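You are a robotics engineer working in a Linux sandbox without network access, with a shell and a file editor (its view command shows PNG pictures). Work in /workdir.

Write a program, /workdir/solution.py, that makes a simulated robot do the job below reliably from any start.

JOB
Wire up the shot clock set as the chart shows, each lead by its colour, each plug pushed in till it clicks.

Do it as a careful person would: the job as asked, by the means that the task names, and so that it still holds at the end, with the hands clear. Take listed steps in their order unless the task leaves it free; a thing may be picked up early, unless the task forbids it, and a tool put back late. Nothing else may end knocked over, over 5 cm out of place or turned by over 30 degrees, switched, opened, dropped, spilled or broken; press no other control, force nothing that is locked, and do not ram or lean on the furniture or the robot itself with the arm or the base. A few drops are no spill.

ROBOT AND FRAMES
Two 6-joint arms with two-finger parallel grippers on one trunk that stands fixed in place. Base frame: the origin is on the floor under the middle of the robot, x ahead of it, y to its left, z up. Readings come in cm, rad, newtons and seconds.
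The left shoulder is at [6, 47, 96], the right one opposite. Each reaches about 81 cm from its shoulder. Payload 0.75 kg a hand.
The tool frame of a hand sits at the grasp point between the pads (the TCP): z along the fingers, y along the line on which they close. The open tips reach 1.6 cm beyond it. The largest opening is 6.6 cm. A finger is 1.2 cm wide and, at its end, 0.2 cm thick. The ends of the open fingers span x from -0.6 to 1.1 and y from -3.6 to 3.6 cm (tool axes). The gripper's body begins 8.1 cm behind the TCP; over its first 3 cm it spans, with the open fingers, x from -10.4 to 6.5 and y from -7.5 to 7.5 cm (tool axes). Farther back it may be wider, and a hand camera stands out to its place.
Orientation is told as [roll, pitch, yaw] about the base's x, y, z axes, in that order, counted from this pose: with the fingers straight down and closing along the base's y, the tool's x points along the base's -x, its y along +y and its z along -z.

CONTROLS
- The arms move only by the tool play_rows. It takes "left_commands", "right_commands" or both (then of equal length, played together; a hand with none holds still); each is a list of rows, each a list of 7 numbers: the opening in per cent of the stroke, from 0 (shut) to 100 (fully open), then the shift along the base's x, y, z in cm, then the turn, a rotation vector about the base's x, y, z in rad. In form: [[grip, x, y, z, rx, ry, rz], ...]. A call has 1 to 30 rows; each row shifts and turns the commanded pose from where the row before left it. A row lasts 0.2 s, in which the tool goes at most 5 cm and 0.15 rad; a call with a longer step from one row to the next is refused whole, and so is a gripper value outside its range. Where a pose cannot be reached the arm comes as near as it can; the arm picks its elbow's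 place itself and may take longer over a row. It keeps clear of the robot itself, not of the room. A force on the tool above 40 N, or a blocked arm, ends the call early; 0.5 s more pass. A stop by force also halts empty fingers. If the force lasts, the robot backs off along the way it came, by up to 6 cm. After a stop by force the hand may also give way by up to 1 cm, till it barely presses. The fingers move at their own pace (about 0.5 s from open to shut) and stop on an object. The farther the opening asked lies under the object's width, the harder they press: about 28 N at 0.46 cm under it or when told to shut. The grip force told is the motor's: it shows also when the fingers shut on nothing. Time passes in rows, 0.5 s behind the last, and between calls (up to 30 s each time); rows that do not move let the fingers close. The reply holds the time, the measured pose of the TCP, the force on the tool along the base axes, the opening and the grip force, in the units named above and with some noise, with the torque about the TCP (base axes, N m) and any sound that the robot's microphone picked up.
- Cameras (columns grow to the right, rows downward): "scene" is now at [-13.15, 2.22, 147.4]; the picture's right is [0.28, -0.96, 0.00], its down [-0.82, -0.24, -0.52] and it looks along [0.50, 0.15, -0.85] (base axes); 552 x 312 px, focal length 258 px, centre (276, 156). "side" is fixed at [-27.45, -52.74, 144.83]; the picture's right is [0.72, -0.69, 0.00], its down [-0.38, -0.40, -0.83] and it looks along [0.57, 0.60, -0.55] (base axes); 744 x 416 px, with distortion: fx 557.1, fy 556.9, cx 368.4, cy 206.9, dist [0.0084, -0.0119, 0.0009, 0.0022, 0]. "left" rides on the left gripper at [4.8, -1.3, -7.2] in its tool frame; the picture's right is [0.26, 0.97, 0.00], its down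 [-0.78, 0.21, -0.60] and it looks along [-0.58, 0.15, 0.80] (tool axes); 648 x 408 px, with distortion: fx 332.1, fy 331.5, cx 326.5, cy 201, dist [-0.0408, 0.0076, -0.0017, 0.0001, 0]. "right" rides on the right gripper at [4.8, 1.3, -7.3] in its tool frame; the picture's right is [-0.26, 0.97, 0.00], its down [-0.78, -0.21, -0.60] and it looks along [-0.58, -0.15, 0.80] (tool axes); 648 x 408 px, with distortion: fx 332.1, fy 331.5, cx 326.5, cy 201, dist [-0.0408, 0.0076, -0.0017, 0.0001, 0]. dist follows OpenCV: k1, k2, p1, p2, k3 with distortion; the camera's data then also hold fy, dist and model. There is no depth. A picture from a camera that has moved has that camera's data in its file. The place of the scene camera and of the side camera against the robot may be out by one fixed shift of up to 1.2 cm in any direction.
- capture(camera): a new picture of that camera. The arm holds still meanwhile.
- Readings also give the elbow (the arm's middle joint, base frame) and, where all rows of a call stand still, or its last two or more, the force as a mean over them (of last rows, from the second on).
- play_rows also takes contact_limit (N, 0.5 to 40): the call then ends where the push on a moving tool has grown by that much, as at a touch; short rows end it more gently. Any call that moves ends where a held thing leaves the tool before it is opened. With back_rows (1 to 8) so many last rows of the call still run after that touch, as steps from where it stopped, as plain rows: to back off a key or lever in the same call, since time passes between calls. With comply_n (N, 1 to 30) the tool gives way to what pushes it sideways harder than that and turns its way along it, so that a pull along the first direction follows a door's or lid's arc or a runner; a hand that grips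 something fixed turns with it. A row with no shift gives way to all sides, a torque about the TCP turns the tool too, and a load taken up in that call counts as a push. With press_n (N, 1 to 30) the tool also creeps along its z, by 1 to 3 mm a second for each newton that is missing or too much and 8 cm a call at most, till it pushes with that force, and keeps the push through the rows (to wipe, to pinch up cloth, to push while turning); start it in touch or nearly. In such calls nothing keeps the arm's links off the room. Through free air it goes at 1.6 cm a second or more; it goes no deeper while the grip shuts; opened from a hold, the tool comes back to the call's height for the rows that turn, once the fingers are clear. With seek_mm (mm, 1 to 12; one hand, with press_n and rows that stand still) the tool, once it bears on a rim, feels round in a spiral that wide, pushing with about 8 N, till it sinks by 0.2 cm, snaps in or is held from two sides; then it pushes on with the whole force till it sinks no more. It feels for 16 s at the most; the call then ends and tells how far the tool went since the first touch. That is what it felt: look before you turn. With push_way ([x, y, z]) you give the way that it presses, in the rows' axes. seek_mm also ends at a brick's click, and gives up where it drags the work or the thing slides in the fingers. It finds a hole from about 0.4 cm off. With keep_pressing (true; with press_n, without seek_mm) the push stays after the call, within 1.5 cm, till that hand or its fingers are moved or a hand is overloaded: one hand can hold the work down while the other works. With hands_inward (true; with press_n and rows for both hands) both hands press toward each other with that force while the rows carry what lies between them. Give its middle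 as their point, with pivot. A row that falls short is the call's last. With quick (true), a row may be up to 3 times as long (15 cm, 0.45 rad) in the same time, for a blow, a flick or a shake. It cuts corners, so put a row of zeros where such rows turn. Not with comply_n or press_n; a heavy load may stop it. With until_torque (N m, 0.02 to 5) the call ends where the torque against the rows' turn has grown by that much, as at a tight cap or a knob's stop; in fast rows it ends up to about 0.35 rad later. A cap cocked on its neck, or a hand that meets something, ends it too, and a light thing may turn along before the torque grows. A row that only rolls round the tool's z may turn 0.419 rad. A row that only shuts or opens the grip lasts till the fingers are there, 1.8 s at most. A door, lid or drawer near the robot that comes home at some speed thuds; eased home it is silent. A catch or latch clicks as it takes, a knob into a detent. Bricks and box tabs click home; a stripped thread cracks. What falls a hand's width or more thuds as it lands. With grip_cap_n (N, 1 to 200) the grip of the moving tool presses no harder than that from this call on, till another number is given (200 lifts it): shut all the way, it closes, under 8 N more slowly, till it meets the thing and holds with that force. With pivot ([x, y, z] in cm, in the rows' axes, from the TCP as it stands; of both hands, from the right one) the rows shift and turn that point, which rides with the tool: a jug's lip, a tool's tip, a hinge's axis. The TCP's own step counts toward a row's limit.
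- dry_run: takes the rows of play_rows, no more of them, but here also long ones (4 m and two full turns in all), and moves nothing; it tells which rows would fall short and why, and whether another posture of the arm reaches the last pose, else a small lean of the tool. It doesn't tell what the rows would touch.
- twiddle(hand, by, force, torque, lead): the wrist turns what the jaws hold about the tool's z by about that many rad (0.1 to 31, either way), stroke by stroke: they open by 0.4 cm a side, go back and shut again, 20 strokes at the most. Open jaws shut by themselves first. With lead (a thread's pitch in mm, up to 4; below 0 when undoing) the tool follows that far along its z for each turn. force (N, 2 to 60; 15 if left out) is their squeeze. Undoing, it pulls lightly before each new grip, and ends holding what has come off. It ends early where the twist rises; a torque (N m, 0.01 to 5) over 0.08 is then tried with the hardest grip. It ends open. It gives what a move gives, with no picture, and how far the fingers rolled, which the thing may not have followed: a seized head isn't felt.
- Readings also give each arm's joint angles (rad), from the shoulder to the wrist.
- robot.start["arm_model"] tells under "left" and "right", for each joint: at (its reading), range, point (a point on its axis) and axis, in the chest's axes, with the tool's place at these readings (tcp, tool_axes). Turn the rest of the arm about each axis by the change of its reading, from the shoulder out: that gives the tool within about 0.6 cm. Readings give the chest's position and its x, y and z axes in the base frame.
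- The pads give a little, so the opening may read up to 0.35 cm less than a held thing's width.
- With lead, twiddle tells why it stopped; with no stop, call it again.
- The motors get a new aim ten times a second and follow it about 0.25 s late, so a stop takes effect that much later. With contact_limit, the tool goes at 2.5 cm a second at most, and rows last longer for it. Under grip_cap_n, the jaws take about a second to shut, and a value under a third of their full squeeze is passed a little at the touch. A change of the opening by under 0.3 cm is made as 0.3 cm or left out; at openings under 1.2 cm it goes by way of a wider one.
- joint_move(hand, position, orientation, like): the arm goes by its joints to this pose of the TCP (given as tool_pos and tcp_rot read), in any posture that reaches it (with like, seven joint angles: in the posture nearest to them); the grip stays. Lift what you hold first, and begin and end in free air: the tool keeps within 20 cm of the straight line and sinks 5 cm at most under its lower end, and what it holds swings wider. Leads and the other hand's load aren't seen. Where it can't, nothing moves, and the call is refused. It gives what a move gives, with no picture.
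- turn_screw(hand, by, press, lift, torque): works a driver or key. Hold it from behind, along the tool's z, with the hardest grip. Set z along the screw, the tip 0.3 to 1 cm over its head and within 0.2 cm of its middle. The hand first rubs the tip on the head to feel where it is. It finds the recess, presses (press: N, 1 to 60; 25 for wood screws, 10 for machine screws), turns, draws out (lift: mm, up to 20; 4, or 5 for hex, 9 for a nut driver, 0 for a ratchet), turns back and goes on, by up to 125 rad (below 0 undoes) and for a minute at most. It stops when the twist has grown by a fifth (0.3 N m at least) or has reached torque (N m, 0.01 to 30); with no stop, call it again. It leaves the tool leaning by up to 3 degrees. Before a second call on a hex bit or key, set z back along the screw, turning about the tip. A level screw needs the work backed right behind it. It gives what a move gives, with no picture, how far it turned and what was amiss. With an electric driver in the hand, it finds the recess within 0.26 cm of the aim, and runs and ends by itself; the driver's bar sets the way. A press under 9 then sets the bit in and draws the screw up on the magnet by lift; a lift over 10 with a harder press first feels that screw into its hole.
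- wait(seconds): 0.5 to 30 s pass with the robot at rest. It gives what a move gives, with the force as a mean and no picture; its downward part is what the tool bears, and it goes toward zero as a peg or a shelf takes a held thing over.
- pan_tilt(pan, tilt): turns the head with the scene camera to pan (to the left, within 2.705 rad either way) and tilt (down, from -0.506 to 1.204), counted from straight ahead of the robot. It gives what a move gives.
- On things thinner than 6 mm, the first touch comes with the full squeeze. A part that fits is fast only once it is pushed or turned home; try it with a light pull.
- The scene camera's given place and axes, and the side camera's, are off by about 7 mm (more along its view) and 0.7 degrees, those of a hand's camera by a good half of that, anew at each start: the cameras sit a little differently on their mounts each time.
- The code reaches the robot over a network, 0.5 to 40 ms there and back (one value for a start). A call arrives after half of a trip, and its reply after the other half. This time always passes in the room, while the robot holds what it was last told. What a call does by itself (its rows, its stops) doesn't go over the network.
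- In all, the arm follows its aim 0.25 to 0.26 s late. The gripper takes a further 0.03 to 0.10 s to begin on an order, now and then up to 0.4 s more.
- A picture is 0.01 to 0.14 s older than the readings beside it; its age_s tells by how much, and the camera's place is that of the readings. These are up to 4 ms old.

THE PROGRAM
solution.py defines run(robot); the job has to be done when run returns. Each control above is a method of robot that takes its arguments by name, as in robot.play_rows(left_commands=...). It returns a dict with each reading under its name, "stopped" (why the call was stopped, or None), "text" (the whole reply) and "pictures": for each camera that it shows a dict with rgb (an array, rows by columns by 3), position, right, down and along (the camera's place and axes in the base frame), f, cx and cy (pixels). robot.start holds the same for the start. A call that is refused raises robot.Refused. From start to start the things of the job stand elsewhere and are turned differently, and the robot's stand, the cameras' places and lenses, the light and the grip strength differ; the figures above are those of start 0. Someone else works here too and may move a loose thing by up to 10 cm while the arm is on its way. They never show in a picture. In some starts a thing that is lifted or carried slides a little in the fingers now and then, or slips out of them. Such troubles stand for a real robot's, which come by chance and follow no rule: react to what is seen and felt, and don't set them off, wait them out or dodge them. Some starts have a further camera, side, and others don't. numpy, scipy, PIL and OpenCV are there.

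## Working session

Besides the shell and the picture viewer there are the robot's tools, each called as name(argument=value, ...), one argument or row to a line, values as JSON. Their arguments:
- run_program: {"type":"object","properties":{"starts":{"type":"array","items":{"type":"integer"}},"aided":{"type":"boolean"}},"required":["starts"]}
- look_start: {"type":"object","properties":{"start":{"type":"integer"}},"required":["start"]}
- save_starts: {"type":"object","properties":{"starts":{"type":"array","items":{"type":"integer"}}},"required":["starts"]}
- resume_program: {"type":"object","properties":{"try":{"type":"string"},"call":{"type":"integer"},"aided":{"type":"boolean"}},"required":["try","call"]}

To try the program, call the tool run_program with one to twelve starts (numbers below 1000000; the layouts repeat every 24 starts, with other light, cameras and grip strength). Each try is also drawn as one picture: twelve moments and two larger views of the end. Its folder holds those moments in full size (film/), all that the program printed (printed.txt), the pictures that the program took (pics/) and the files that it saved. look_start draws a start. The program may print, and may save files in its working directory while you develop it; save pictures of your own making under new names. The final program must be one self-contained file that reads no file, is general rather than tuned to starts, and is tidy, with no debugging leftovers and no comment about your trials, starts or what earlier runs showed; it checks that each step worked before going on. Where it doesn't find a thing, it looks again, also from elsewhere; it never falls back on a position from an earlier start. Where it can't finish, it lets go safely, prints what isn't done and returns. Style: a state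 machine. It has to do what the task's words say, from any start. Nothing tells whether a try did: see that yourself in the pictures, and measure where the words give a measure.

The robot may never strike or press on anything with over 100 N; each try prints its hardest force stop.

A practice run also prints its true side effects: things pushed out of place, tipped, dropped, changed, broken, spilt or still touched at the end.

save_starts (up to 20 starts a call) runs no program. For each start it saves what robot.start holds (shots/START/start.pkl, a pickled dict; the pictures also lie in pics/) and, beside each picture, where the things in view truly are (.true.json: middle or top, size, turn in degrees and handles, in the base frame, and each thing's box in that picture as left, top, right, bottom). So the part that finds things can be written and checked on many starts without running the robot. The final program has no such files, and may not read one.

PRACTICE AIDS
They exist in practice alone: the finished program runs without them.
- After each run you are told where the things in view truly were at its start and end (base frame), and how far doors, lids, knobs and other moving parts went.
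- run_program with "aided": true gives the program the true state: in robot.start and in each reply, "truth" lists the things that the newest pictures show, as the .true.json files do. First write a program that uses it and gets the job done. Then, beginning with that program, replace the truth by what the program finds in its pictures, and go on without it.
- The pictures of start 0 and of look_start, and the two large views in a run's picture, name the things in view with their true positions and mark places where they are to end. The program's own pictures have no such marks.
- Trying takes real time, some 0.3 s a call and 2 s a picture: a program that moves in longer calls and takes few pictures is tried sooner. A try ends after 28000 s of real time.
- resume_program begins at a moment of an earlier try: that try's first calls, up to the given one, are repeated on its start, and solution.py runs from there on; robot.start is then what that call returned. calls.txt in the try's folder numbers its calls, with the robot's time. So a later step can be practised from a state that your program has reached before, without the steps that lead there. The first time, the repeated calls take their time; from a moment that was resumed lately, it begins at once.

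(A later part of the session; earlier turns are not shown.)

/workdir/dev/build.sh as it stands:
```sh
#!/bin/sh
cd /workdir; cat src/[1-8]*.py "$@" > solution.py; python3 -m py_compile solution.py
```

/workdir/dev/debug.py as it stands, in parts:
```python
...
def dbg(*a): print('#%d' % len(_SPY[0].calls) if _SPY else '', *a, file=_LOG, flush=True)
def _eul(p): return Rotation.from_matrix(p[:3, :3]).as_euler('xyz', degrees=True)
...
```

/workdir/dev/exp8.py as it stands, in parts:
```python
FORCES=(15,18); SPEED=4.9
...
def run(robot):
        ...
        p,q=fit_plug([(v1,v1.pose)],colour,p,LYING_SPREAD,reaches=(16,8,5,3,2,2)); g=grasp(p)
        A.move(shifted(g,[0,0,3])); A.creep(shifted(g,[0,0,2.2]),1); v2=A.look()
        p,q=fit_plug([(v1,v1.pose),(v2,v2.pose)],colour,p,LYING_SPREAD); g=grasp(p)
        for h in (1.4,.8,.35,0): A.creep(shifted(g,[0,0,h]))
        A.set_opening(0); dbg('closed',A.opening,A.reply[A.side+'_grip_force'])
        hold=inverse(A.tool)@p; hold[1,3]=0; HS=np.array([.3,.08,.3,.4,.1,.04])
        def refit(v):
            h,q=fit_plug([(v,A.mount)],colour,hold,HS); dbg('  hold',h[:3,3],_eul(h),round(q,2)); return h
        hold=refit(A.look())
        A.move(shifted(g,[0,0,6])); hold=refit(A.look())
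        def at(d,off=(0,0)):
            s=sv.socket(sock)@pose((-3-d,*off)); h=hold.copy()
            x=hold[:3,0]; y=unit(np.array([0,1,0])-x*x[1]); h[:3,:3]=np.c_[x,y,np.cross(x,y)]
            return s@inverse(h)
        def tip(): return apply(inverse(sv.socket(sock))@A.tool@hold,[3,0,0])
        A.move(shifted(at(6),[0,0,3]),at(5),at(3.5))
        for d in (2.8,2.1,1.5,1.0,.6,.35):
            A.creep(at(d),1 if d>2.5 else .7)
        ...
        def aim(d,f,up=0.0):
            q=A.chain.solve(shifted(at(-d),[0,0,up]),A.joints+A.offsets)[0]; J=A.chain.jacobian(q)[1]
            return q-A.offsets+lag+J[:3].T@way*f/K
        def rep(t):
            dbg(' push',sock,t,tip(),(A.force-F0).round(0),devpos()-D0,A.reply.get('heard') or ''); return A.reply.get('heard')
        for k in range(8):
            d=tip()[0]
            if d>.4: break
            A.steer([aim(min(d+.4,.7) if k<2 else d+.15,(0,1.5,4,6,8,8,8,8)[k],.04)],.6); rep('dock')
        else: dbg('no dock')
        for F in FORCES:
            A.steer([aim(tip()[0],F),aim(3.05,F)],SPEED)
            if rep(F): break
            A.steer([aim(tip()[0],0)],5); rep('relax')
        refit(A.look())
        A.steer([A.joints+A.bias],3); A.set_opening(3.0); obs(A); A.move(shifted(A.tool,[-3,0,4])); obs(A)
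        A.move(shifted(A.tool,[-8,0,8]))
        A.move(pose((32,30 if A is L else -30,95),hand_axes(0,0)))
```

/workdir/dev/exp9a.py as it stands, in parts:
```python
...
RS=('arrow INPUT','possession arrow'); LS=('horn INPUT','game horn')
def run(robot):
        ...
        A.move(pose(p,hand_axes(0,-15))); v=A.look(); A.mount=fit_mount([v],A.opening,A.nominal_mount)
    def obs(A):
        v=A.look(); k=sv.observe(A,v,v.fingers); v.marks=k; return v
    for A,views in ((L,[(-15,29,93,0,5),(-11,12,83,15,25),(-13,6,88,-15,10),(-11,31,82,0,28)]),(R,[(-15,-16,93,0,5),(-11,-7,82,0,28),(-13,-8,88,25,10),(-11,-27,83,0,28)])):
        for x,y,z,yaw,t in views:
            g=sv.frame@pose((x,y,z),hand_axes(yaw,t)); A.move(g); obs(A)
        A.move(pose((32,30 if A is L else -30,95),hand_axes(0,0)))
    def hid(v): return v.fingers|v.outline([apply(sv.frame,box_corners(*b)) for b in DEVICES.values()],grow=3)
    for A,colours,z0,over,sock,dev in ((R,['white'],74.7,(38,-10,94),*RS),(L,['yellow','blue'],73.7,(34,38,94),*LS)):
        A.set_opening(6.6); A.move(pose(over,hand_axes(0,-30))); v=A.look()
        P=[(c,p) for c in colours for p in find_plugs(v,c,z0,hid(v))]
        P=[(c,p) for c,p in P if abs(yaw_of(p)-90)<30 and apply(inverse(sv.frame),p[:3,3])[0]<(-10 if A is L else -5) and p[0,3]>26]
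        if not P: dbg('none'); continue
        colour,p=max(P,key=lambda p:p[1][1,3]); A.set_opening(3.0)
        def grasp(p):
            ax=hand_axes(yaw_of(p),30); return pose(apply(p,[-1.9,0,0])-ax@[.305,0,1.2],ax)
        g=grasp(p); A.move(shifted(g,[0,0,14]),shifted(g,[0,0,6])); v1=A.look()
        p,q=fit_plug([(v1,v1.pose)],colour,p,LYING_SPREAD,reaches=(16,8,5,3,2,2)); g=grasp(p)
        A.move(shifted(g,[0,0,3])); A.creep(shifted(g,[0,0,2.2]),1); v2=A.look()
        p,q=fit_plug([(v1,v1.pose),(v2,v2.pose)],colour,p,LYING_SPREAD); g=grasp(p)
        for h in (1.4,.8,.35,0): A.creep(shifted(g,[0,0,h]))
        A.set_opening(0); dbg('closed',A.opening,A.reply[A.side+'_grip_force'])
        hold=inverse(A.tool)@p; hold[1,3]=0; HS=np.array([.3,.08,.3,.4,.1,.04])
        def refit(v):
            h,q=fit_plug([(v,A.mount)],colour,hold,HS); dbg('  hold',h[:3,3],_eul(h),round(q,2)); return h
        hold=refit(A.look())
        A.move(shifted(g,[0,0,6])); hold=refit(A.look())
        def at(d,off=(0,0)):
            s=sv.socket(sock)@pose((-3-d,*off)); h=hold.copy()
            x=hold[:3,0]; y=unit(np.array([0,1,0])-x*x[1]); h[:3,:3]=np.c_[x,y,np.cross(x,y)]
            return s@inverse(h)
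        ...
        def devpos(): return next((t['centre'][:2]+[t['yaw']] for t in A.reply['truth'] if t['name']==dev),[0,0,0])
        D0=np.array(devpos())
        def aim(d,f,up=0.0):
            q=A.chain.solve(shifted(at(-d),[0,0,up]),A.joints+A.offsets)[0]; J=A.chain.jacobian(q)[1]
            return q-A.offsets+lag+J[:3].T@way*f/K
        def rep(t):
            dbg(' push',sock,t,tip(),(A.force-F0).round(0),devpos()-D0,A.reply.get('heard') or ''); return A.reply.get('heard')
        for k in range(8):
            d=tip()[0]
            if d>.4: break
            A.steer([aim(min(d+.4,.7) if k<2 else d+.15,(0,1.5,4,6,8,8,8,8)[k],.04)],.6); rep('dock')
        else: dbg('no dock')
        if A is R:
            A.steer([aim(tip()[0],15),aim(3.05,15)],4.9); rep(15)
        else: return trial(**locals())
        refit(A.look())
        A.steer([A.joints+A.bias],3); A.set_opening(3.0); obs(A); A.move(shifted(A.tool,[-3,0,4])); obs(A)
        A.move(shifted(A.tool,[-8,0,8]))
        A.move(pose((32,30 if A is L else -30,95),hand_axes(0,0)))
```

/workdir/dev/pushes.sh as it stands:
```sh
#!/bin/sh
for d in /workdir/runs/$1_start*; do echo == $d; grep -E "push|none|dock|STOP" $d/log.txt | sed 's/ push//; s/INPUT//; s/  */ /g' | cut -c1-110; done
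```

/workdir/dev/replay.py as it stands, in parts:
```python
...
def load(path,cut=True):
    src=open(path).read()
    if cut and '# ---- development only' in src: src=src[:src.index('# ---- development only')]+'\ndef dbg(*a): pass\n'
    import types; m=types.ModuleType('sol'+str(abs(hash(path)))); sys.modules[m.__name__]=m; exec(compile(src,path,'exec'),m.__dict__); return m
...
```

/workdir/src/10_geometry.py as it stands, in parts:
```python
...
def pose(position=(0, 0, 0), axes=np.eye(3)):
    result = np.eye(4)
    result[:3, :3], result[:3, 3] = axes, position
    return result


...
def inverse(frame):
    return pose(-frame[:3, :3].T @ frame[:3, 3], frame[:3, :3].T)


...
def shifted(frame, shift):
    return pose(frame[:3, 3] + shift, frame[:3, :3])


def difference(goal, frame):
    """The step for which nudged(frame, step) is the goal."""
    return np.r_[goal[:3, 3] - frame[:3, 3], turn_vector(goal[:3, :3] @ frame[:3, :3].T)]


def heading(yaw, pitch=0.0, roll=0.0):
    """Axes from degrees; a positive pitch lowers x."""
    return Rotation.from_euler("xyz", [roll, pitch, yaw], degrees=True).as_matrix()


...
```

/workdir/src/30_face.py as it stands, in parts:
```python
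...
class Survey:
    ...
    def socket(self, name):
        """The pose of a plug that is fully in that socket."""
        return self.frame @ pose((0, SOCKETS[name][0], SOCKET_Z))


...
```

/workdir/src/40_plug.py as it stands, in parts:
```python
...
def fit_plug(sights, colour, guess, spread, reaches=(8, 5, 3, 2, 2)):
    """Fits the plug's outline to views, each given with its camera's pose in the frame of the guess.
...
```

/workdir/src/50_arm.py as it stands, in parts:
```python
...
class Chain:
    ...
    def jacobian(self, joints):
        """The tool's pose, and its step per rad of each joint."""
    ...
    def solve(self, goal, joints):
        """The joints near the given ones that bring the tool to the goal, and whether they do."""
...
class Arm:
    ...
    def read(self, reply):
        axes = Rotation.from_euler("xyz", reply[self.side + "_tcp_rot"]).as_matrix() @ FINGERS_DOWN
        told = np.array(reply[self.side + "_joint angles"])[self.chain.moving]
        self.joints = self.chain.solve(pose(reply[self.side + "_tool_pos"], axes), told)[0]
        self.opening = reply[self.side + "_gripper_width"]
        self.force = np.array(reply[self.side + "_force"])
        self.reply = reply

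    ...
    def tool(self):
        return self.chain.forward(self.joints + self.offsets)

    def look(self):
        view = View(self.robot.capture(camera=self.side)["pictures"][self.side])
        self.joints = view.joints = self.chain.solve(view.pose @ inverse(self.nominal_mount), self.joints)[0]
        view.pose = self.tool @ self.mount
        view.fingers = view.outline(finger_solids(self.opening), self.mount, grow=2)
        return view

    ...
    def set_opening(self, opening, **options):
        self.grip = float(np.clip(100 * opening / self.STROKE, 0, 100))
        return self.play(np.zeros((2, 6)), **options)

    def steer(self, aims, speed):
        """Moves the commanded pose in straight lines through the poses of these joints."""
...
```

```bash
cd /workdir && dev/pushes.sh 015
```

```text
== /workdir/runs/015_start1
#54 arrow dock [-0.06 0.01 -0.01] [2. 1. 1.] [0. 0. 0.] 
#55 arrow dock [ 0.15 0.01 -0.01] [-7. -1. 4.] [0. 0. 0.] 
#56 arrow dock [ 0.37 -0.04 0.11] [-1. 1. -0.] [0. 0. 0.] 
#57 arrow dock [ 0.8 -0.06 0.15] [-2. 3. 0.] [0. 0. 0.] 
#58 arrow 15 [ 3.09 -0.11 0.05] [-21. -1. 6.] [ 0.1 -0.1 0. ] snap
#94 horn dock [-0.02 0. 0.05] [-1. -2. 1.] [0. 0. 0.] 
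#95 horn dock [ 0.48 -0.01 0.08] [-2. -2. 1.] [0. 0. 0.] 
#96 horn 15 [3.64 0.41 0.23] [-8. -1. -2.] [ 1.5 0.3 -2. ] 
#97 horn relax [3.63 0.42 0.09] [-5. 2. 3.] [ 1.5 0.3 -2. ] 
#98 horn 18 [4.12 0.51 0.29] [ 5. -7. -6.] [ 2. 0.4 -2. ] 
#99 horn relax [4.11 0.51 0.03] [-8. 3. 5.] [ 2. 0.4 -2. ] 
== /workdir/runs/015_start5
#54 arrow dock [-0.01 0.03 0.03] [-3. -1. 1.] [0. 0. 0.] 
#55 arrow dock [ 0.02 0.07 -0.1 ] [-12. -4. 4.] [0. 0. 0.] 
#56 arrow dock [0.34 0.09 0.02] [ 3. 3. -2.] [0. 0. 0.] 
#57 arrow dock [0.68 0.07 0.1 ] [-4. 1. -4.] [0. 0. 0.] 
#58 arrow 15 [3.07 0.03 0.16] [-22. -4. 5.] [0.2 0. 0. ] snap
#94 horn dock [0.04 0.06 0.01] [-0. 1. 1.] [0. 0. 0.] 
#95 horn dock [ 0.52 -0.02 0.1 ] [0. 2. 0.] [0. 0. 0.] 
#96 horn 15 [3.22 0.13 0.11] [-16. 2. 3.] [ 0.1 0.1 -1. ] snap
== /workdir/runs/015_start7
#54 arrow dock [0.12 0.11 0.1 ] [-1. -1. -1.] [0. 0. 0.] 
#55 arrow dock [0.57 0.01 0.11] [-1. 2. 1.] [0. 0. 0.] 
#56 arrow 15 [ 3.18 -0.1 0.16] [-20. -2. 3.] [0.1 0. 1. ] snap
#92 horn dock [0.04 0.01 0.12] [-1. 1. 0.] [0. 0. 0.] 
#93 horn dock [ 0.54 -0.08 0.1 ] [-1. 1. 2.] [0. 0. 0.] 
#94 horn 15 [ 3.1 -0.01 0.12] [-22. 1. 10.] [0.1 0. 0. ] snap
== /workdir/runs/015_start9
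#54 arrow dock [-0. -0.02 -0.01] [0. 1. 1.] [0. 0. 0.] 
#55 arrow dock [ 0.11 0.05 -0.1 ] [-9. -0. 4.] [0. 0. 0.] 
#56 arrow dock [ 0.18 0.07 -0.03] [-7. 1. 4.] [0. 0. 0.] 
#57 arrow dock [ 0.74 -0.01 0.14] [-3. 3. -1.] [0. 0. 0.] 
#58 arrow 15 [ 3.14 -0.09 0.1 ] [-22. -1. 6.] [0.1 0. 0. ] snap
#94 horn dock [-0.02 -0.1 -0.02] [-2. 0. 1.] [0. 0. 0.] 
#95 horn dock [ 0.39 0.03 -0. ] [-1. 1. 0.] [0. 0. 0.] 
#96 horn dock [ 0.54 0.13 -0.02] [-2. -0. -0.] [0. 0. 0.] 
#97 horn 15 [3.57 0.2 0.21] [-7. 2. -1.] [ 1.2 -0.1 0. ] 
#98 horn relax [3.56 0.2 0.11] [-4. 0. 5.] [ 1.2 -0.1 0. ] 
#99 horn 18 [3.82 0.31 0.26] [ 2. -3. -6.] [1.5 0. 0. ] 
#100 horn relax [3.79 0.3 0.09] [-4. 2. 3.] [1.4 0. 0. ] 
```

```bash
cd /workdir && python3 - <<'EOF'
s=open('dev/exp8.py').read()
a=s.index("        for F in FORCES:"); b=s.index("        refit(A.look())\n        A.steer([A.joints")
new='''        if A is R:
            A.steer([aim(tip()[0],15),aim(3.05,15)],4.9); rep(15)
        else: return trial(**locals())
'''
s=s[:a]+new+s[b:]
open('dev/exp9a.py','w').write(s)
EOF
cat > dev/exp9b.py <<'EOF'

RESUME=('015_start1',95)
def trial(A,aim,tip,rep,refit,**kw):
    d=tip()[0]
    A.steer([aim(d,15),aim(d+4.3,15)],4.99); rep('fast')
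    A.steer([aim(tip()[0],0)],5); rep('relax'); refit(A.look())
EOF
dev/build.sh dev/exp9a.py dev/exp9b.py dev/debug.py
```

```text
(no output)
```

resume_program(
  try="015_start1",
  call=95,
  aided=true,
)

```text
start 1: the program ran to its end; ended at 115 s after 3 calls; force stops 0; side effects: clock blue lead a is still touched; picture: runs/016_start1/film.png
truly, at the start (base frame, cm): blue lead middle [34.8, 27.3, 73.4]; blue plug middle [39.4, 43.6, 73.7], turned -48.0 degrees; blue plug middle [43.1, 42.1, 73.7], turned -115.0 degrees; red lead middle [36.9, 17.4, 73.5]; red plug middle [31.1, 33.0, 73.7], turned -167.0 degrees; red plug middle [34.8, 34.4, 74.2], turned 129.0 degrees; yellow lead middle [41.0, 16.2, 73.5]; yellow plug middle [40.5, 33.0, 73.7], turned 83.0 degrees; yellow plug middle [44.5, 32.8, 73.7], turned 101.0 degrees; white lead middle [36.9, -24.3, 74.3]; white plug middle [38.3, -9.1, 74.8], turned 8.0 degrees; hand switch middle [31.4, -10.1, 75.3], turned -82.0 degrees; game horn middle [57.1, 32.3, 79.8], turned -92.0 degrees; shot clock middle [56.5, 16.4, 80.8], turned -92.0 degrees; game console middle [55.8, -7.1, 77.3], turned -92.0 degrees; hand switch board middle [36.5, -21.5, 73.5], turned -82.0 degrees
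truly, at the end (base frame, cm): blue lead middle [38.5, 27.4, 74.0]; blue plug middle [54.3, 33.0, 77.7], turned 116.0 degrees; blue plug middle [43.1, 42.1, 73.7], turned -124.0 degrees; red lead middle [36.8, 17.1, 73.4]; red plug middle [29.5, 32.5, 73.7], turned -155.0 degrees; red plug middle [34.0, 33.7, 73.7], turned -67.0 degrees; yellow lead middle [41.0, 16.1, 73.5]; yellow plug middle [40.7, 32.9, 73.7], turned 175.0 degrees; yellow plug middle [44.5, 32.8, 73.7], turned 101.0 degrees; white lead middle [37.7, -27.5, 75.2]; white plug middle [49.8, -30.5, 77.6], turned -92.0 degrees; game horn middle [60.1, 32.6, 79.8], turned -94.0 degrees; shot clock middle [56.5, 16.4, 80.8], turned -92.0 degrees; hand switch board middle [36.5, -21.5, 73.5], turned -82.0 degrees; possession arrow middle [54.8, -30.6, 79.8], turned -92.0 degrees; hand switch middle [31.4, -10.1, 75.3], turned -82.0 degrees
```

```bash
cd /workdir && d=$(ls -d runs/* | tail -1); echo $d; tail -5 $d/log.txt; tail -6 $d/calls.txt; python3 - <<EOF
import pickle,numpy as np
st,c=pickle.load(open('$d/calls.pkl','rb'))
print(np.round(c[95][1]['left_commands'],3)); print(c[95][2]['text'][:900])
EOF
```

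```text
runs/016_start1
#94  push horn INPUT dock [-0.02  0.    0.05] [-1. -2.  1.] [0. 0. 0.] 
#95  push horn INPUT dock [ 0.48 -0.01  0.08] [-2. -2.  1.] [0. 0. 0.] 
#96  push horn INPUT fast [5.38 0.5  0.37] [-9. -1. -1.] [ 3.1  0.3 -2. ] 
#97  push horn INPUT relax [ 5.3   0.51 -0.  ] [-8.  3.  5.] [ 3.   0.3 -2. ] 
#98   hold [-1.33 -0.02  2.15] [-178.53  -29.64 -178.8 ] 0.7
93 101.8 s capture
94 103.1 s play_rows
95 104.0 s play_rows
96 113.7 s play_rows
97 114.6 s play_rows
98 114.6 s capture
[[ 0.     1.442  0.877  0.923 -0.008 -0.029  0.023]
 [ 0.     4.342 -0.046  0.241 -0.006 -0.006 -0.006]
 [ 0.     0.     0.     0.     0.     0.     0.   ]]
time_s: 113.7
left_tool_pos: [52.63, 33.61, 79.15]
left_tcp_rot: [-0.044, -0.545, 0.029]
left_force: [-15.5, 3.1, 2.5]
left_torque: [-0.24, -0.1, -0.4]
left_gripper_width: 1.34
left_grip_force: 25.9
left_joint angles: [0.339, 0.497, 0.0, 1.962, -0.763, 0.213, 1.068]
left_elbow: [24.4, 40.51, 119.49]
right_tool_pos: [32.13, -30.15, 95.4]
right_tcp_rot: [0.0, -0.002, -0.029]
right_force: [-6.5, -4.1, -2.0]
right_torque: [0.11, -0.24, 0.03]
right_gripper_width: 3.02
right_grip_force: 0.1
right_joint angles: [0.574, -0.093, 0.0, 2.04, -0.002, 1.192, 0.602]
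right_elbow: [8.71, -45.3, 126.4]
left joints allow a turn about the tool's z of: [4.189, -1.92]
chest position: [-0.03, -0.01, 95.99]
chest axes: [[1.0, 0.0, 0.0001], [0.0, 1.0, 0.0], [-0.0001, 0.0, 1.0]]
head pan, tilt: [0.101, 0.848]
```

```bash
cd /workdir && python3 - <<'EOF'
s=open('dev/exp9a.py').read()
s=s.replace("[-1.9,0,0]","[-0.95,0,0]")
s=s.replace("((R,['white'],74.7,(38,-10,94),*RS),(L,","((L,").replace("(34,38,94),*LS)):","(34,38,94),*LS),):")
s=s.replace("        def aim(d,f,up=0.0):\n            q=A.chain.solve(shifted(at(-d),[0,0,up]),A.joints+A.offsets)[0]; J=A.chain.jacobian(q)[1]\n            return q-A.offsets+lag+J[:3].T@way*f/K",
"        def aim(d,f,up=0.0,fd=0,pitch=0):\n            m=sv.socket(sock)@pose((d/2,0,0)); q=A.chain.solve(shifted(m@pose((0,0,0),heading(0,pitch))@inverse(m)@at(-d),[0,0,up]),A.joints+A.offsets)[0]; J=A.chain.jacobian(q)[1]\n            return q-A.offsets+lag+J[:3].T@(way*f-[0,0,fd])/K")
s=s.replace("tip(),(A.force-F0).round(0),devpos()","tip(),_eul(inverse(sv.socket(sock))@A.tool@hold)[1:].round(1),(A.force-F0).round(0),devpos()")
open('dev/exp10a.py','w').write(s)
EOF
cat > dev/exp10b.py <<'EOF'

def trial(A,aim,tip,rep,refit,**kw):
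    d=tip()[0]
    A.steer([aim(d,3),aim(1.3,3)],1); rep('in'); refit(A.look())
    for f,fd in ((2,4),(3,6),(4,6),(6,6),(8,6),(10,6),(12,6),(13,6),(14,6),(15,6),(16,6),(17,6),(18,6),(19,6),(20,6),(21,6)):
        A.steer([aim(tip()[0]+.1,f,0,fd,1.0)],5)
        if rep((f,fd)): break
        if f in (6,13): refit(A.look())
        if tip()[0]>4: break
    refit(A.look())
EOF
dev/build.sh dev/exp10a.py dev/exp10b.py dev/debug.py; sed -i 's/push|none|dock|STOP/push|none|dock|STOP|hold/' dev/pushes.sh
```

```text
(no output)
```

run_program(
  starts=[1,9],
  aided=true,
)

```text
start 1: the program ran to its end; ended at 77 s after 76 calls; force stops 0; side effects: clock blue lead a is still touched; picture: runs/017_start1/film.png
truly, at the start (base frame, cm): blue lead middle [34.8, 27.3, 73.4]; blue plug middle [39.4, 43.6, 73.7], turned -48.0 degrees; blue plug middle [43.1, 42.1, 73.7], turned -115.0 degrees; red lead middle [36.9, 17.4, 73.5]; red plug middle [31.1, 33.0, 73.7], turned -167.0 degrees; red plug middle [34.8, 34.4, 74.2], turned 129.0 degrees; yellow lead middle [41.0, 16.2, 73.5]; yellow plug middle [40.5, 33.0, 73.7], turned 83.0 degrees; yellow plug middle [44.5, 32.8, 73.7], turned 101.0 degrees; white lead middle [36.9, -24.3, 74.3]; white plug middle [38.3, -9.1, 74.8], turned 8.0 degrees; hand switch middle [31.4, -10.1, 75.3], turned -82.0 degrees; game horn middle [57.1, 32.3, 79.8], turned -92.0 degrees; shot clock middle [56.5, 16.4, 80.8], turned -92.0 degrees; game console middle [55.8, -7.1, 77.3], turned -92.0 degrees; hand switch board middle [36.5, -21.5, 73.5], turned -82.0 degrees
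truly, at the end (base frame, cm): blue lead middle [37.1, 27.1, 74.0]; blue plug middle [51.5, 32.7, 77.6], turned -11.0 degrees; blue plug middle [43.1, 42.1, 73.7], turned -148.0 degrees; red lead middle [36.8, 17.0, 73.4]; red plug middle [29.1, 32.4, 73.7], turned -154.0 degrees; red plug middle [36.5, 34.2, 73.8], turned -83.0 degrees; yellow lead middle [41.0, 16.1, 73.5]; yellow plug middle [40.6, 32.9, 73.7], turned 175.0 degrees; yellow plug middle [44.5, 32.8, 73.7], turned 101.0 degrees; white lead middle [36.9, -24.3, 74.3]; white plug middle [38.3, -9.1, 74.8], turned 8.0 degrees; game horn middle [57.6, 32.4, 79.8], turned -93.0 degrees; shot clock middle [56.6, 16.4, 80.8], turned -92.0 degrees; hand switch board middle [36.5, -21.5, 73.5], turned -82.0 degrees; possession arrow middle [54.7, -30.6, 79.8], turned -92.0 degrees; hand switch middle [31.4, -10.1, 75.3], turned -82.0 degrees

start 9: the program ran to its end; ended at 83 s after 76 calls; force stops 0; side effects: clock blue lead b is still touched; picture: runs/017_start9/film.png
truly, at the start (base frame, cm): blue lead middle [29.1, 19.3, 73.3]; blue plug middle [25.5, 35.6, 73.7], turned 156.0 degrees; blue plug middle [29.4, 36.3, 73.7], turned 138.0 degrees; red lead middle [34.0, 15.5, 73.5]; red plug middle [33.3, 32.3, 73.7], turned -28.0 degrees; red plug middle [37.4, 32.3, 73.7], turned 18.0 degrees; yellow lead middle [42.7, 18.7, 73.4]; yellow plug middle [40.8, 35.4, 73.7], turned 14.0 degrees; yellow plug middle [44.8, 35.7, 73.7], turned 11.0 degrees; white lead middle [37.5, -26.3, 74.3]; white plug middle [39.9, -11.2, 74.8], turned 4.0 degrees; hand switch middle [32.9, -11.7, 75.3], turned -86.0 degrees; game console middle [55.1, -3.1, 77.3], turned -92.0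 degrees; shot clock set board middle [55.4, 3.4, 73.5], turned -92.0 degrees; hand switch board middle [37.3, -23.4, 73.5], turned -86.0 degrees; shot clock middle [55.8, 20.4, 80.8], turned -92.0 degrees
truly, at the end (base frame, cm): blue lead middle [32.1, 24.6, 74.2]; blue plug middle [25.8, 35.9, 73.7], turned 168.0 degrees; blue plug middle [50.8, 36.6, 77.6], turned -42.0 degrees; red lead middle [35.4, 16.0, 73.5]; red plug middle [33.9, 32.6, 73.7], turned -157.0 degrees; red plug middle [37.4, 32.3, 73.7], turned 179.0 degrees; yellow lead middle [42.7, 18.7, 73.4]; yellow plug middle [40.8, 35.4, 73.7], turned 14.0 degrees; yellow plug middle [44.8, 35.7, 73.7], turned 11.0 degrees; white lead middle [37.5, -26.3, 74.3]; white plug middle [39.9, -11.2, 74.8], turned 4.0 degrees; game horn middle [56.9, 36.3, 79.8], turned -92.0 degrees; shot clock middle [55.9, 20.4, 80.8], turned -92.0 degrees; hand switch board middle [37.3, -23.4, 73.5], turned -86.0 degrees; hand switch middle [32.9, -11.7, 75.3], turned -86.0 degrees; possession arrow middle [53.9, -26.6, 79.8], turned -92.0 degrees
```

```bash
cd /workdir && dev/pushes.sh 017
```

```text
== /workdir/runs/017_start1
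#41 hold [-0.62 0.01 1.78] [-166.02 -30.16 179.51] 0.25
#43 hold [-0.63 0.01 1.82] [172.91 -30.29 179.42] 0.24
#47 hold [-0.74 0.02 1.87] [-179.86 -28.62 179.56] 0.76
#50 hold [-0.73 0.01 1.86] [179.69 -28.77 179.67] 0.85
#53 hold [-0.75 0.01 1.87] [-179.6 -28.47 179.81] 0.87
#54 horn dock [-0.07 -0.08 0.02] [ 0.1 -0.3] [ 0. -1. 0.] [0. 0. 0.] 
#55 horn dock [ 0.44 -0.02 0.12] [ 0.2 -0.3] [-0. -2. 0.] [0. 0. 0.] 
#56 horn in [ 1.32 -0.01 0.03] [0.3 0.2] [-4. -1. 5.] [0. 0. 0.] 
#57 hold [-0.76 0.02 1.88] [179.83 -28.38 179.87] 0.73
#58 horn (2, 4) [ 1.39 -0.02 -0.08] [ 1.3 -0.1] [-4. 1. 4.] [0. 0. 0.] 
#59 horn (3, 6) [ 1.41 -0.01 -0.13] [ 1.3 -0.1] [-2. -1. 8.] [0. 0. 0.] 
#60 horn (4, 6) [ 1.41 -0.01 -0.14] [ 1.4 -0.2] [-6. -0. 6.] [0. 0. 0.] 
#61 horn (6, 6) [ 1.43 -0. -0.15] [ 1.4 -0.2] [-5. -0. 5.] [0. 0. 0.] 
#62 hold [-0.77 0. 1.81] [ 178.78 -25.99 -179.81] 0.68
#63 horn (8, 6) [ 1.45 -0. -0.17] [ 1.6 -0.2] [-8. 1. 6.] [0. 0. 0.] 
#64 horn (10, 6) [ 1.51 -0.01 -0.2 ] [ 1.5 -0.1] [-7. -2. 4.] [0. 0. 0.] 
#65 horn (12, 6) [ 1.73 -0.01 -0.19] [ 1.4 -0.1] [-3. -3. 2.] [0.1 0. 0. ] 
#66 horn (13, 6) [ 1.89 0.01 -0.18] [ 1.4 -0.2] [-9. -1. 1.] [0.1 0. 0. ] 
#67 hold [-0.76 0.01 1.76] [ 179.74 -25.35 -179.93] 0.67
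#68 horn (14, 6) [ 1.97 0.01 -0.2 ] [ 1.6 -0.2] [-15. 0. 5.] [0.1 0. 0. ] 
#69 horn (15, 6) [ 2.07 -0.01 -0.2 ] [ 1.3 -0.1] [-11. -3. 6.] [0.1 0. 0. ] 
#70 horn (16, 6) [ 2.08 -0.02 -0.19] [ 1.3 -0.2] [-14. -1. 5.] [0.1 0. 0. ] 
#71 horn (17, 6) [ 2.1 -0.01 -0.21] [ 1.5 -0.3] [-17. -1. 5.] [0.1 0. 0. ] 
#72 horn (18, 6) [ 2.14 -0.02 -0.21] [ 1.6 -0.4] [-18. 0. 5.] [0.1 0. 0. ] 
#73 horn (19, 6) [ 2.3 0.02 -0.18] [ 1.3 -0.3] [-13. -3. 6.] [0.2 0. 0. ] 
#74 horn (20, 6) [ 2.34 0.02 -0.2 ] [ 1.5 -0.3] [-21. 1. 5.] [0.3 0. 0. ] 
#75 horn (21, 6) [ 2.54 0.03 -0.19] [ 1.5 -0.5] [-17. -2. 2.] [ 0.5 0.1 -1. ] 
#76 hold [-0.77 -0.01 1.78] [ 177.86 -25.27 -179.53] 0.72
== /workdir/runs/017_start9
#41 hold [-0.54 0. 1.75] [ 170.81 -30.57 -179.97] 0.18
#43 hold [-0.51 0.01 1.71] [169.61 -30.68 179.79] 0.21
#47 hold [-0.56 0. 1.69] [179.64 -29.69 179.69] 0.79
#50 hold [-0.55 0. 1.68] [-178.82 -29.78 179.64] 0.81
#53 hold [-0.58 0.01 1.71] [-178.6 -29.38 179.68] 0.82
#54 horn dock [ 0.04 -0.14 0.03] [0.1 0. ] [-1. -1. 1.] [0. 0. 0.] 
#55 horn dock [0.52 0.08 0.01] [0.3 0.2] [-2. 0. 0.] [0. 0. 0.] 
#56 horn in [ 1.17 0.13 -0.02] [0.1 0.4] [-6. 1. 3.] [0. 0. 0.] 
#57 hold [-0.59 0.02 1.71] [179.44 -29.16 179.63] 0.75
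#58 horn (2, 4) [ 1.21 0.17 -0.18] [1.4 0.2] [-7. 2. 7.] [0. 0. 0.] 
#59 horn (3, 6) [ 1.23 0.17 -0.22] [1.4 0.5] [-6. 0. 7.] [0. 0. 0.] 
#60 horn (4, 6) [ 1.23 0.17 -0.23] [1.5 0.3] [-6. 0. 4.] [0. 0. 0.] 
#61 horn (6, 6) [ 1.24 0.18 -0.24] [1.7 0.3] [-9. 0. 5.] [0. 0. 0.] 
#62 hold [-0.59 -0. 1.63] [ 177.16 -26.66 -179.81] 0.81
#63 horn (8, 6) [ 1.3 0.16 -0.22] [1.5 0.3] [-8. -1. 5.] [ 0. -0.1 0. ] 
#64 horn (10, 6) [ 1.32 0.17 -0.22] [1.7 0.1] [-5. -3. 2.] [ 0. -0.1 0. ] 
#65 horn (12, 6) [ 1.41 0.18 -0.24] [1.5 0.1] [-6. -2. 3.] [ 0. -0.1 0. ] 
#66 horn (13, 6) [ 1.48 0.13 -0.22] [1.5 0.1] [-7. -1. 0.] [ 0. -0.1 0. ] 
#67 hold [-0.61 -0. 1.65] [ 178.62 -26.25 -179.71] 0.73
#68 horn (14, 6) [ 1.66 0.18 -0.23] [ 1.5 -0. ] [-8. -2. 1.] [ 0. -0.1 0. ] 
#69 horn (15, 6) [ 1.97 0.21 -0.23] [1.4 0.1] [-6. -3. 2.] [ 0.1 -0.1 0. ] 
#70 horn (16, 6) [ 2.03 0.18 -0.25] [1.7 0.1] [-15. 1. 4.] [ 0.1 -0.1 0. ] 
#71 horn (17, 6) [ 2.18 0.22 -0.23] [1.4 0.3] [-12. -3. 6.] [0.1 0. 0. ] 
#72 horn (18, 6) [ 2.2 0.22 -0.25] [1.6 0. ] [-18. 1. 6.] [ 0.1 -0.1 0. ] 
#73 horn (19, 6) [ 2.26 0.21 -0.24] [ 1.6 -0.1] [-13. -1. 4.] [0.2 0. 0. ] 
#74 horn (20, 6) [ 2.3 0.2 -0.25] [ 1.7 -0. ] [-19. 2. 4.] [ 0.2 -0.1 0. ] 
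#75 horn (21, 6) [ 2.42 0.2 -0.25] [1.7 0.1] [-19. 0. 5.] [ 0.4 -0.1 0. ] 
#76 hold [-0.61 0. 1.65] [ 177.74 -26.17 -179.7 ] 0.77
```

```bash
cd /workdir && cat > dev/exp9b.py <<'EOF'

RESUME=('015_start1',95)
def trial(A,aim,tip,rep,refit,hold,**kw):
    d=tip()[0]; h0=hold[0,3]
    A.set_opening(0,grip_cap_n=6)
    A.steer([aim(d,4),aim(1.85,4)],.5); rep(('in',A.reply['left_grip_force'])); refit(A.look()); d=1.85
    for cap in (7,8,9,10,11,12,13,14):
        A.set_opening(0,grip_cap_n=cap)
        for k in range(4):
            d=tip()[0]; h=hold if k==0 and cap==7 else h
            A.steer([aim(d,1.25*cap),aim(d+.25,1.25*cap)],5)
            if rep((cap,A.reply['left_grip_force'])): refit(A.look()); return
            g=refit(A.look()); slip=np.linalg.norm(g[:3,3]-h[:3,3]); h=g; hold[:]=hold
            if slip>.1: break
        if tip()[0]>4.3: break
EOF
python3 - <<'EOF'
s=open('/workdir/dev/exp9a.py').read()
s=s.replace("h,q=fit_plug([(v,A.mount)],colour,hold,HS); dbg","h,q=fit_plug([(v,A.mount)],colour,LAST[0] if LAST else hold,HS); LAST[:]=[h]; dbg").replace("HS=np.array([.3,.08,.3,.4,.1,.04])","HS=np.array([.3,.08,.3,.4,.1,.04]); LAST=[]")
open('/workdir/dev/exp9a.py','w').write(s)
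EOF
dev/build.sh dev/exp9a.py dev/exp9b.py dev/debug.py
```

```text
(no output)
```

resume_program(
  try="015_start1",
  call=95,
  aided=true,
)

```text
start 1: the program ran to its end; ended at 135 s after 30 calls; force stops 0; side effects: clock blue lead a is still touched; picture: runs/018_start1/film.png
truly, at the start (base frame, cm): blue lead middle [34.8, 27.3, 73.4]; blue plug middle [39.4, 43.6, 73.7], turned -48.0 degrees; blue plug middle [43.1, 42.1, 73.7], turned -115.0 degrees; red lead middle [36.9, 17.4, 73.5]; red plug middle [31.1, 33.0, 73.7], turned -167.0 degrees; red plug middle [34.8, 34.4, 74.2], turned 129.0 degrees; yellow lead middle [41.0, 16.2, 73.5]; yellow plug middle [40.5, 33.0, 73.7], turned 83.0 degrees; yellow plug middle [44.5, 32.8, 73.7], turned 101.0 degrees; white lead middle [36.9, -24.3, 74.3]; white plug middle [38.3, -9.1, 74.8], turned 8.0 degrees; hand switch middle [31.4, -10.1, 75.3], turned -82.0 degrees; game horn middle [57.1, 32.3, 79.8], turned -92.0 degrees; shot clock middle [56.5, 16.4, 80.8], turned -92.0 degrees; game console middle [55.8, -7.1, 77.3], turned -92.0 degrees; hand switch board middle [36.5, -21.5, 73.5], turned -82.0 degrees
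truly, at the end (base frame, cm): blue lead middle [39.1, 27.6, 74.2]; blue plug middle [55.5, 33.1, 78.1], turned -164.0 degrees; blue plug middle [43.1, 42.1, 73.7], turned -130.0 degrees; red lead middle [37.0, 17.1, 73.4]; red plug middle [29.5, 32.5, 73.7], turned -155.0 degrees; red plug middle [34.9, 34.0, 73.7], turned -67.0 degrees; yellow lead middle [41.1, 16.1, 73.5]; yellow plug middle [40.7, 32.9, 73.7], turned 177.0 degrees; yellow plug middle [44.5, 32.8, 73.7], turned 101.0 degrees; white lead middle [37.7, -27.5, 75.2]; white plug middle [49.8, -30.4, 77.6], turned -93.0 degrees; game horn middle [61.6, 32.7, 79.9], turned -94.0 degrees; shot clock middle [56.6, 16.4, 80.8], turned -92.0 degrees; hand switch board middle [36.5, -21.5, 73.5], turned -82.0 degrees; possession arrow middle [54.8, -30.6, 79.8], turned -92.0 degrees; hand switch middle [31.4, -10.1, 75.3], turned -82.0 degrees
```

```bash
cd /workdir && dev/pushes.sh 018 | tail -40
```

```text
#41 hold [-1.36 0.01 2.02] [ 169.79 -30.07 -179.91] 0.23
#43 hold [-1.37 0. 2.04] [ 168.86 -30.05 -179.74] 0.19
#47 hold [-1.42 0.01 2.04] [179.05 -28.98 179.72] 0.6
#50 hold [-1.44 0. 2.07] [179.93 -28.79 179.71] 0.66
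#53 hold [-1.43 -0.01 2.06] [179.13 -28.8 179.95] 0.6
#54 arrow dock [-0.06 0.01 -0.01] [2. 1. 1.] [0. 0. 0.] 
#55 arrow dock [ 0.15 0.01 -0.01] [-7. -1. 4.] [0. 0. 0.] 
#56 arrow dock [ 0.37 -0.04 0.11] [-1. 1. -0.] [0. 0. 0.] 
#57 arrow dock [ 0.8 -0.06 0.15] [-2. 3. 0.] [0. 0. 0.] 
#58 arrow 15 [ 3.09 -0.11 0.05] [-21. -1. 6.] [ 0.1 -0.1 0. ] snap
#59 hold [-1.38 -0.02 2.06] [-179.52 -29.58 -179.63] 0.57
#81 hold [-1.35 -0.01 2.16] [ 178.45 -30.59 -179.75] 0.05
#83 hold [-1.35 -0.01 2.16] [ 172.45 -30.39 -179.77] 0.1
#87 hold [-1.4 0.01 2.14] [-179.35 -29.48 179.95] 0.73
#90 hold [-1.37 -0. 2.11] [-179.74 -29.69 -179.92] 0.7
#93 hold [-1.38 -0. 2.11] [-179.32 -29.61 -179.98] 0.73
#94 horn dock [-0.02 0. 0.05] [-1. -2. 1.] [0. 0. 0.] 
#95 horn dock [ 0.48 -0.01 0.08] [-2. -2. 1.] [0. 0. 0.] 
#97 horn ('in', 7.0) [ 1.48 -0.05 -0.19] [-10. -0. 3.] [0. 0. 0.] 
#98 hold [-1.31 0.03 1.94] [-179.07 -26.38 179.84] 0.87
#100 horn (7, 6.5) [1.92 0.02 0.04] [-7. -2. 2.] [0. 0. 0.] 
#101 hold [-1.19 0.01 1.99] [-178.17 -29.6 -179.35] 0.76
#103 horn (8, 7.1) [2.31 0.02 0.1 ] [-12. -0. 1.] [0.1 0. 0. ] 
#104 hold [-1.08 0.02 2.01] [-178.79 -30.6 -179.58] 0.8
#106 horn (9, 8.1) [ 2.8 -0.02 0.13] [-11. 0. 3.] [0.1 0. 0. ] 
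#107 hold [-0.75 0.01 1.83] [ 179.43 -30.48 -179.42] 0.8
#109 horn (10, 10.4) [ 3.11 -0.03 -0.02] [-16. 0. 2.] [0.1 0. 0. ] 
#110 hold [-0.5 0. 1.61] [ 177.38 -28.4 -179.7 ] 0.77
#112 horn (11, 10.0) [3.46 0. 0.07] [-15. 1. 1.] [0.1 0. 0. ] 
#113 hold [-0.22 0. 1.49] [ 178.01 -29.89 -179.43] 0.75
#115 horn (12, 12.2) [3.95 0.06 0.07] [-17. -0. 2.] [ 0.5 0.1 -1. ] 
#116 hold [-0.11 -0.03 1.4 ] [ 174.65 -29.68 -178.54] 0.75
#118 horn (13, 12.8) [5.28 0.55 0.32] [-9. 0. 0.] [ 1.8 0.3 -2. ] 
#119 hold [-0.03 -0.04 1.4 ] [ 174.4 -32.13 -177.52] 0.67
#120 horn (13, 12.5) [6.1 0.6 0.31] [-13. 0. -1.] [ 2.7 0.4 -2. ] 
#121 hold [-0.02 -0.04 1.41] [ 174.71 -32.43 -177.56] 0.66
#122 horn (13, 12.4) [6.94 0.66 0.41] [-13. 1. 2.] [ 3.5 0.4 -2. ] 
#123 hold [ 0.02 -0.03 1.4 ] [ 173.74 -33.77 -177.91] 0.64
#124 horn (13, 12.9) [7.95 0.65 0.52] [-11. 0. 1.] [ 4.5 0.4 -2. ] 
#125 hold [ 0.04 -0.03 1.44] [ 177.63 -35.33 -178.13] 0.53
```

```bash
cd /workdir && cat > dev/exp9b.py <<'EOF'

RESUME=('015_start1',95)
def trial(A,aim,tip,rep,refit,hold,way,**kw):
    d=tip()[0]; fk=A.chain.forward
    a0=fk(A.aim); a1=fk(aim(d,13)); a2=fk(aim(d+7.5,13)); a3=fk(aim(d+2,0))
    rows=[[0,*difference(a1,a0)],[0,*difference(a2,a1)],[45,*difference(a3,a2)],[45,0,0,0,0,0,0]]
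    A.read(A.robot.play_rows(left_commands=[[float(x) for x in r] for r in rows],quick=True)); rep('quick')
    A.look(); dbg(' push',[(t['name'],t['centre'],t['tilt']) for t in A.reply['truth'] if t['centre'][2]>76 and t['name'] in('blue plug','game horn')])
EOF
dev/build.sh dev/exp9a.py dev/exp9b.py dev/debug.py
```

```text
(no output)
```

resume_program(
  try="015_start1",
  call=95,
  aided=true,
)

```text
start 1: the program ran to its end; ended at 114 s after 2 calls; force stops 0; side effects: none; picture: runs/019_start1/film.png
truly, at the start (base frame, cm): blue lead middle [34.8, 27.3, 73.4]; blue plug middle [39.4, 43.6, 73.7], turned -48.0 degrees; blue plug middle [43.1, 42.1, 73.7], turned -115.0 degrees; red lead middle [36.9, 17.4, 73.5]; red plug middle [31.1, 33.0, 73.7], turned -167.0 degrees; red plug middle [34.8, 34.4, 74.2], turned 129.0 degrees; yellow lead middle [41.0, 16.2, 73.5]; yellow plug middle [40.5, 33.0, 73.7], turned 83.0 degrees; yellow plug middle [44.5, 32.8, 73.7], turned 101.0 degrees; white lead middle [36.9, -24.3, 74.3]; white plug middle [38.3, -9.1, 74.8], turned 8.0 degrees; hand switch middle [31.4, -10.1, 75.3], turned -82.0 degrees; game horn middle [57.1, 32.3, 79.8], turned -92.0 degrees; shot clock middle [56.5, 16.4, 80.8], turned -92.0 degrees; game console middle [55.8, -7.1, 77.3], turned -92.0 degrees; hand switch board middle [36.5, -21.5, 73.5], turned -82.0 degrees
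truly, at the end (base frame, cm): blue lead middle [38.1, 27.2, 74.0]; blue plug middle [53.8, 32.6, 77.6], turned 53.0 degrees; blue plug middle [43.1, 42.1, 73.7], turned -130.0 degrees; red lead middle [36.7, 17.1, 73.4]; red plug middle [29.5, 32.5, 73.7], turned -155.0 degrees; red plug middle [33.9, 33.7, 73.7], turned -67.0 degrees; yellow lead middle [40.9, 16.1, 73.5]; yellow plug middle [40.6, 32.9, 73.7], turned 174.0 degrees; yellow plug middle [44.5, 32.8, 73.7], turned 101.0 degrees; white lead middle [37.7, -27.5, 75.3]; white plug middle [49.8, -30.5, 77.6], turned -92.0 degrees; game horn middle [59.6, 32.1, 79.8], turned -94.0 degrees; shot clock middle [56.5, 16.4, 80.8], turned -92.0 degrees; hand switch board middle [36.5, -21.5, 73.5], turned -82.0 degrees; possession arrow middle [54.8, -30.6, 79.8], turned -92.0 degrees; hand switch middle [31.4, -10.1, 75.3], turned -82.0 degrees
```

```bash
cd /workdir && dev/pushes.sh 019 | tail -4
```

```text
#94 horn dock [-0.02 0. 0.05] [-1. -2. 1.] [0. 0. 0.] 
#95 horn dock [ 0.48 -0.01 0.08] [-2. -2. 1.] [0. 0. 0.] 
#96 horn quick [ 2.67 0.13 -0.54] [ 16. -8. -12.] [ 2.5 -0.2 -2. ] 
#97 [('blue plug', [53.8, 32.6, 77.6], 91), ('game horn', [59.6, 32.1, 79.8], 0)]
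```

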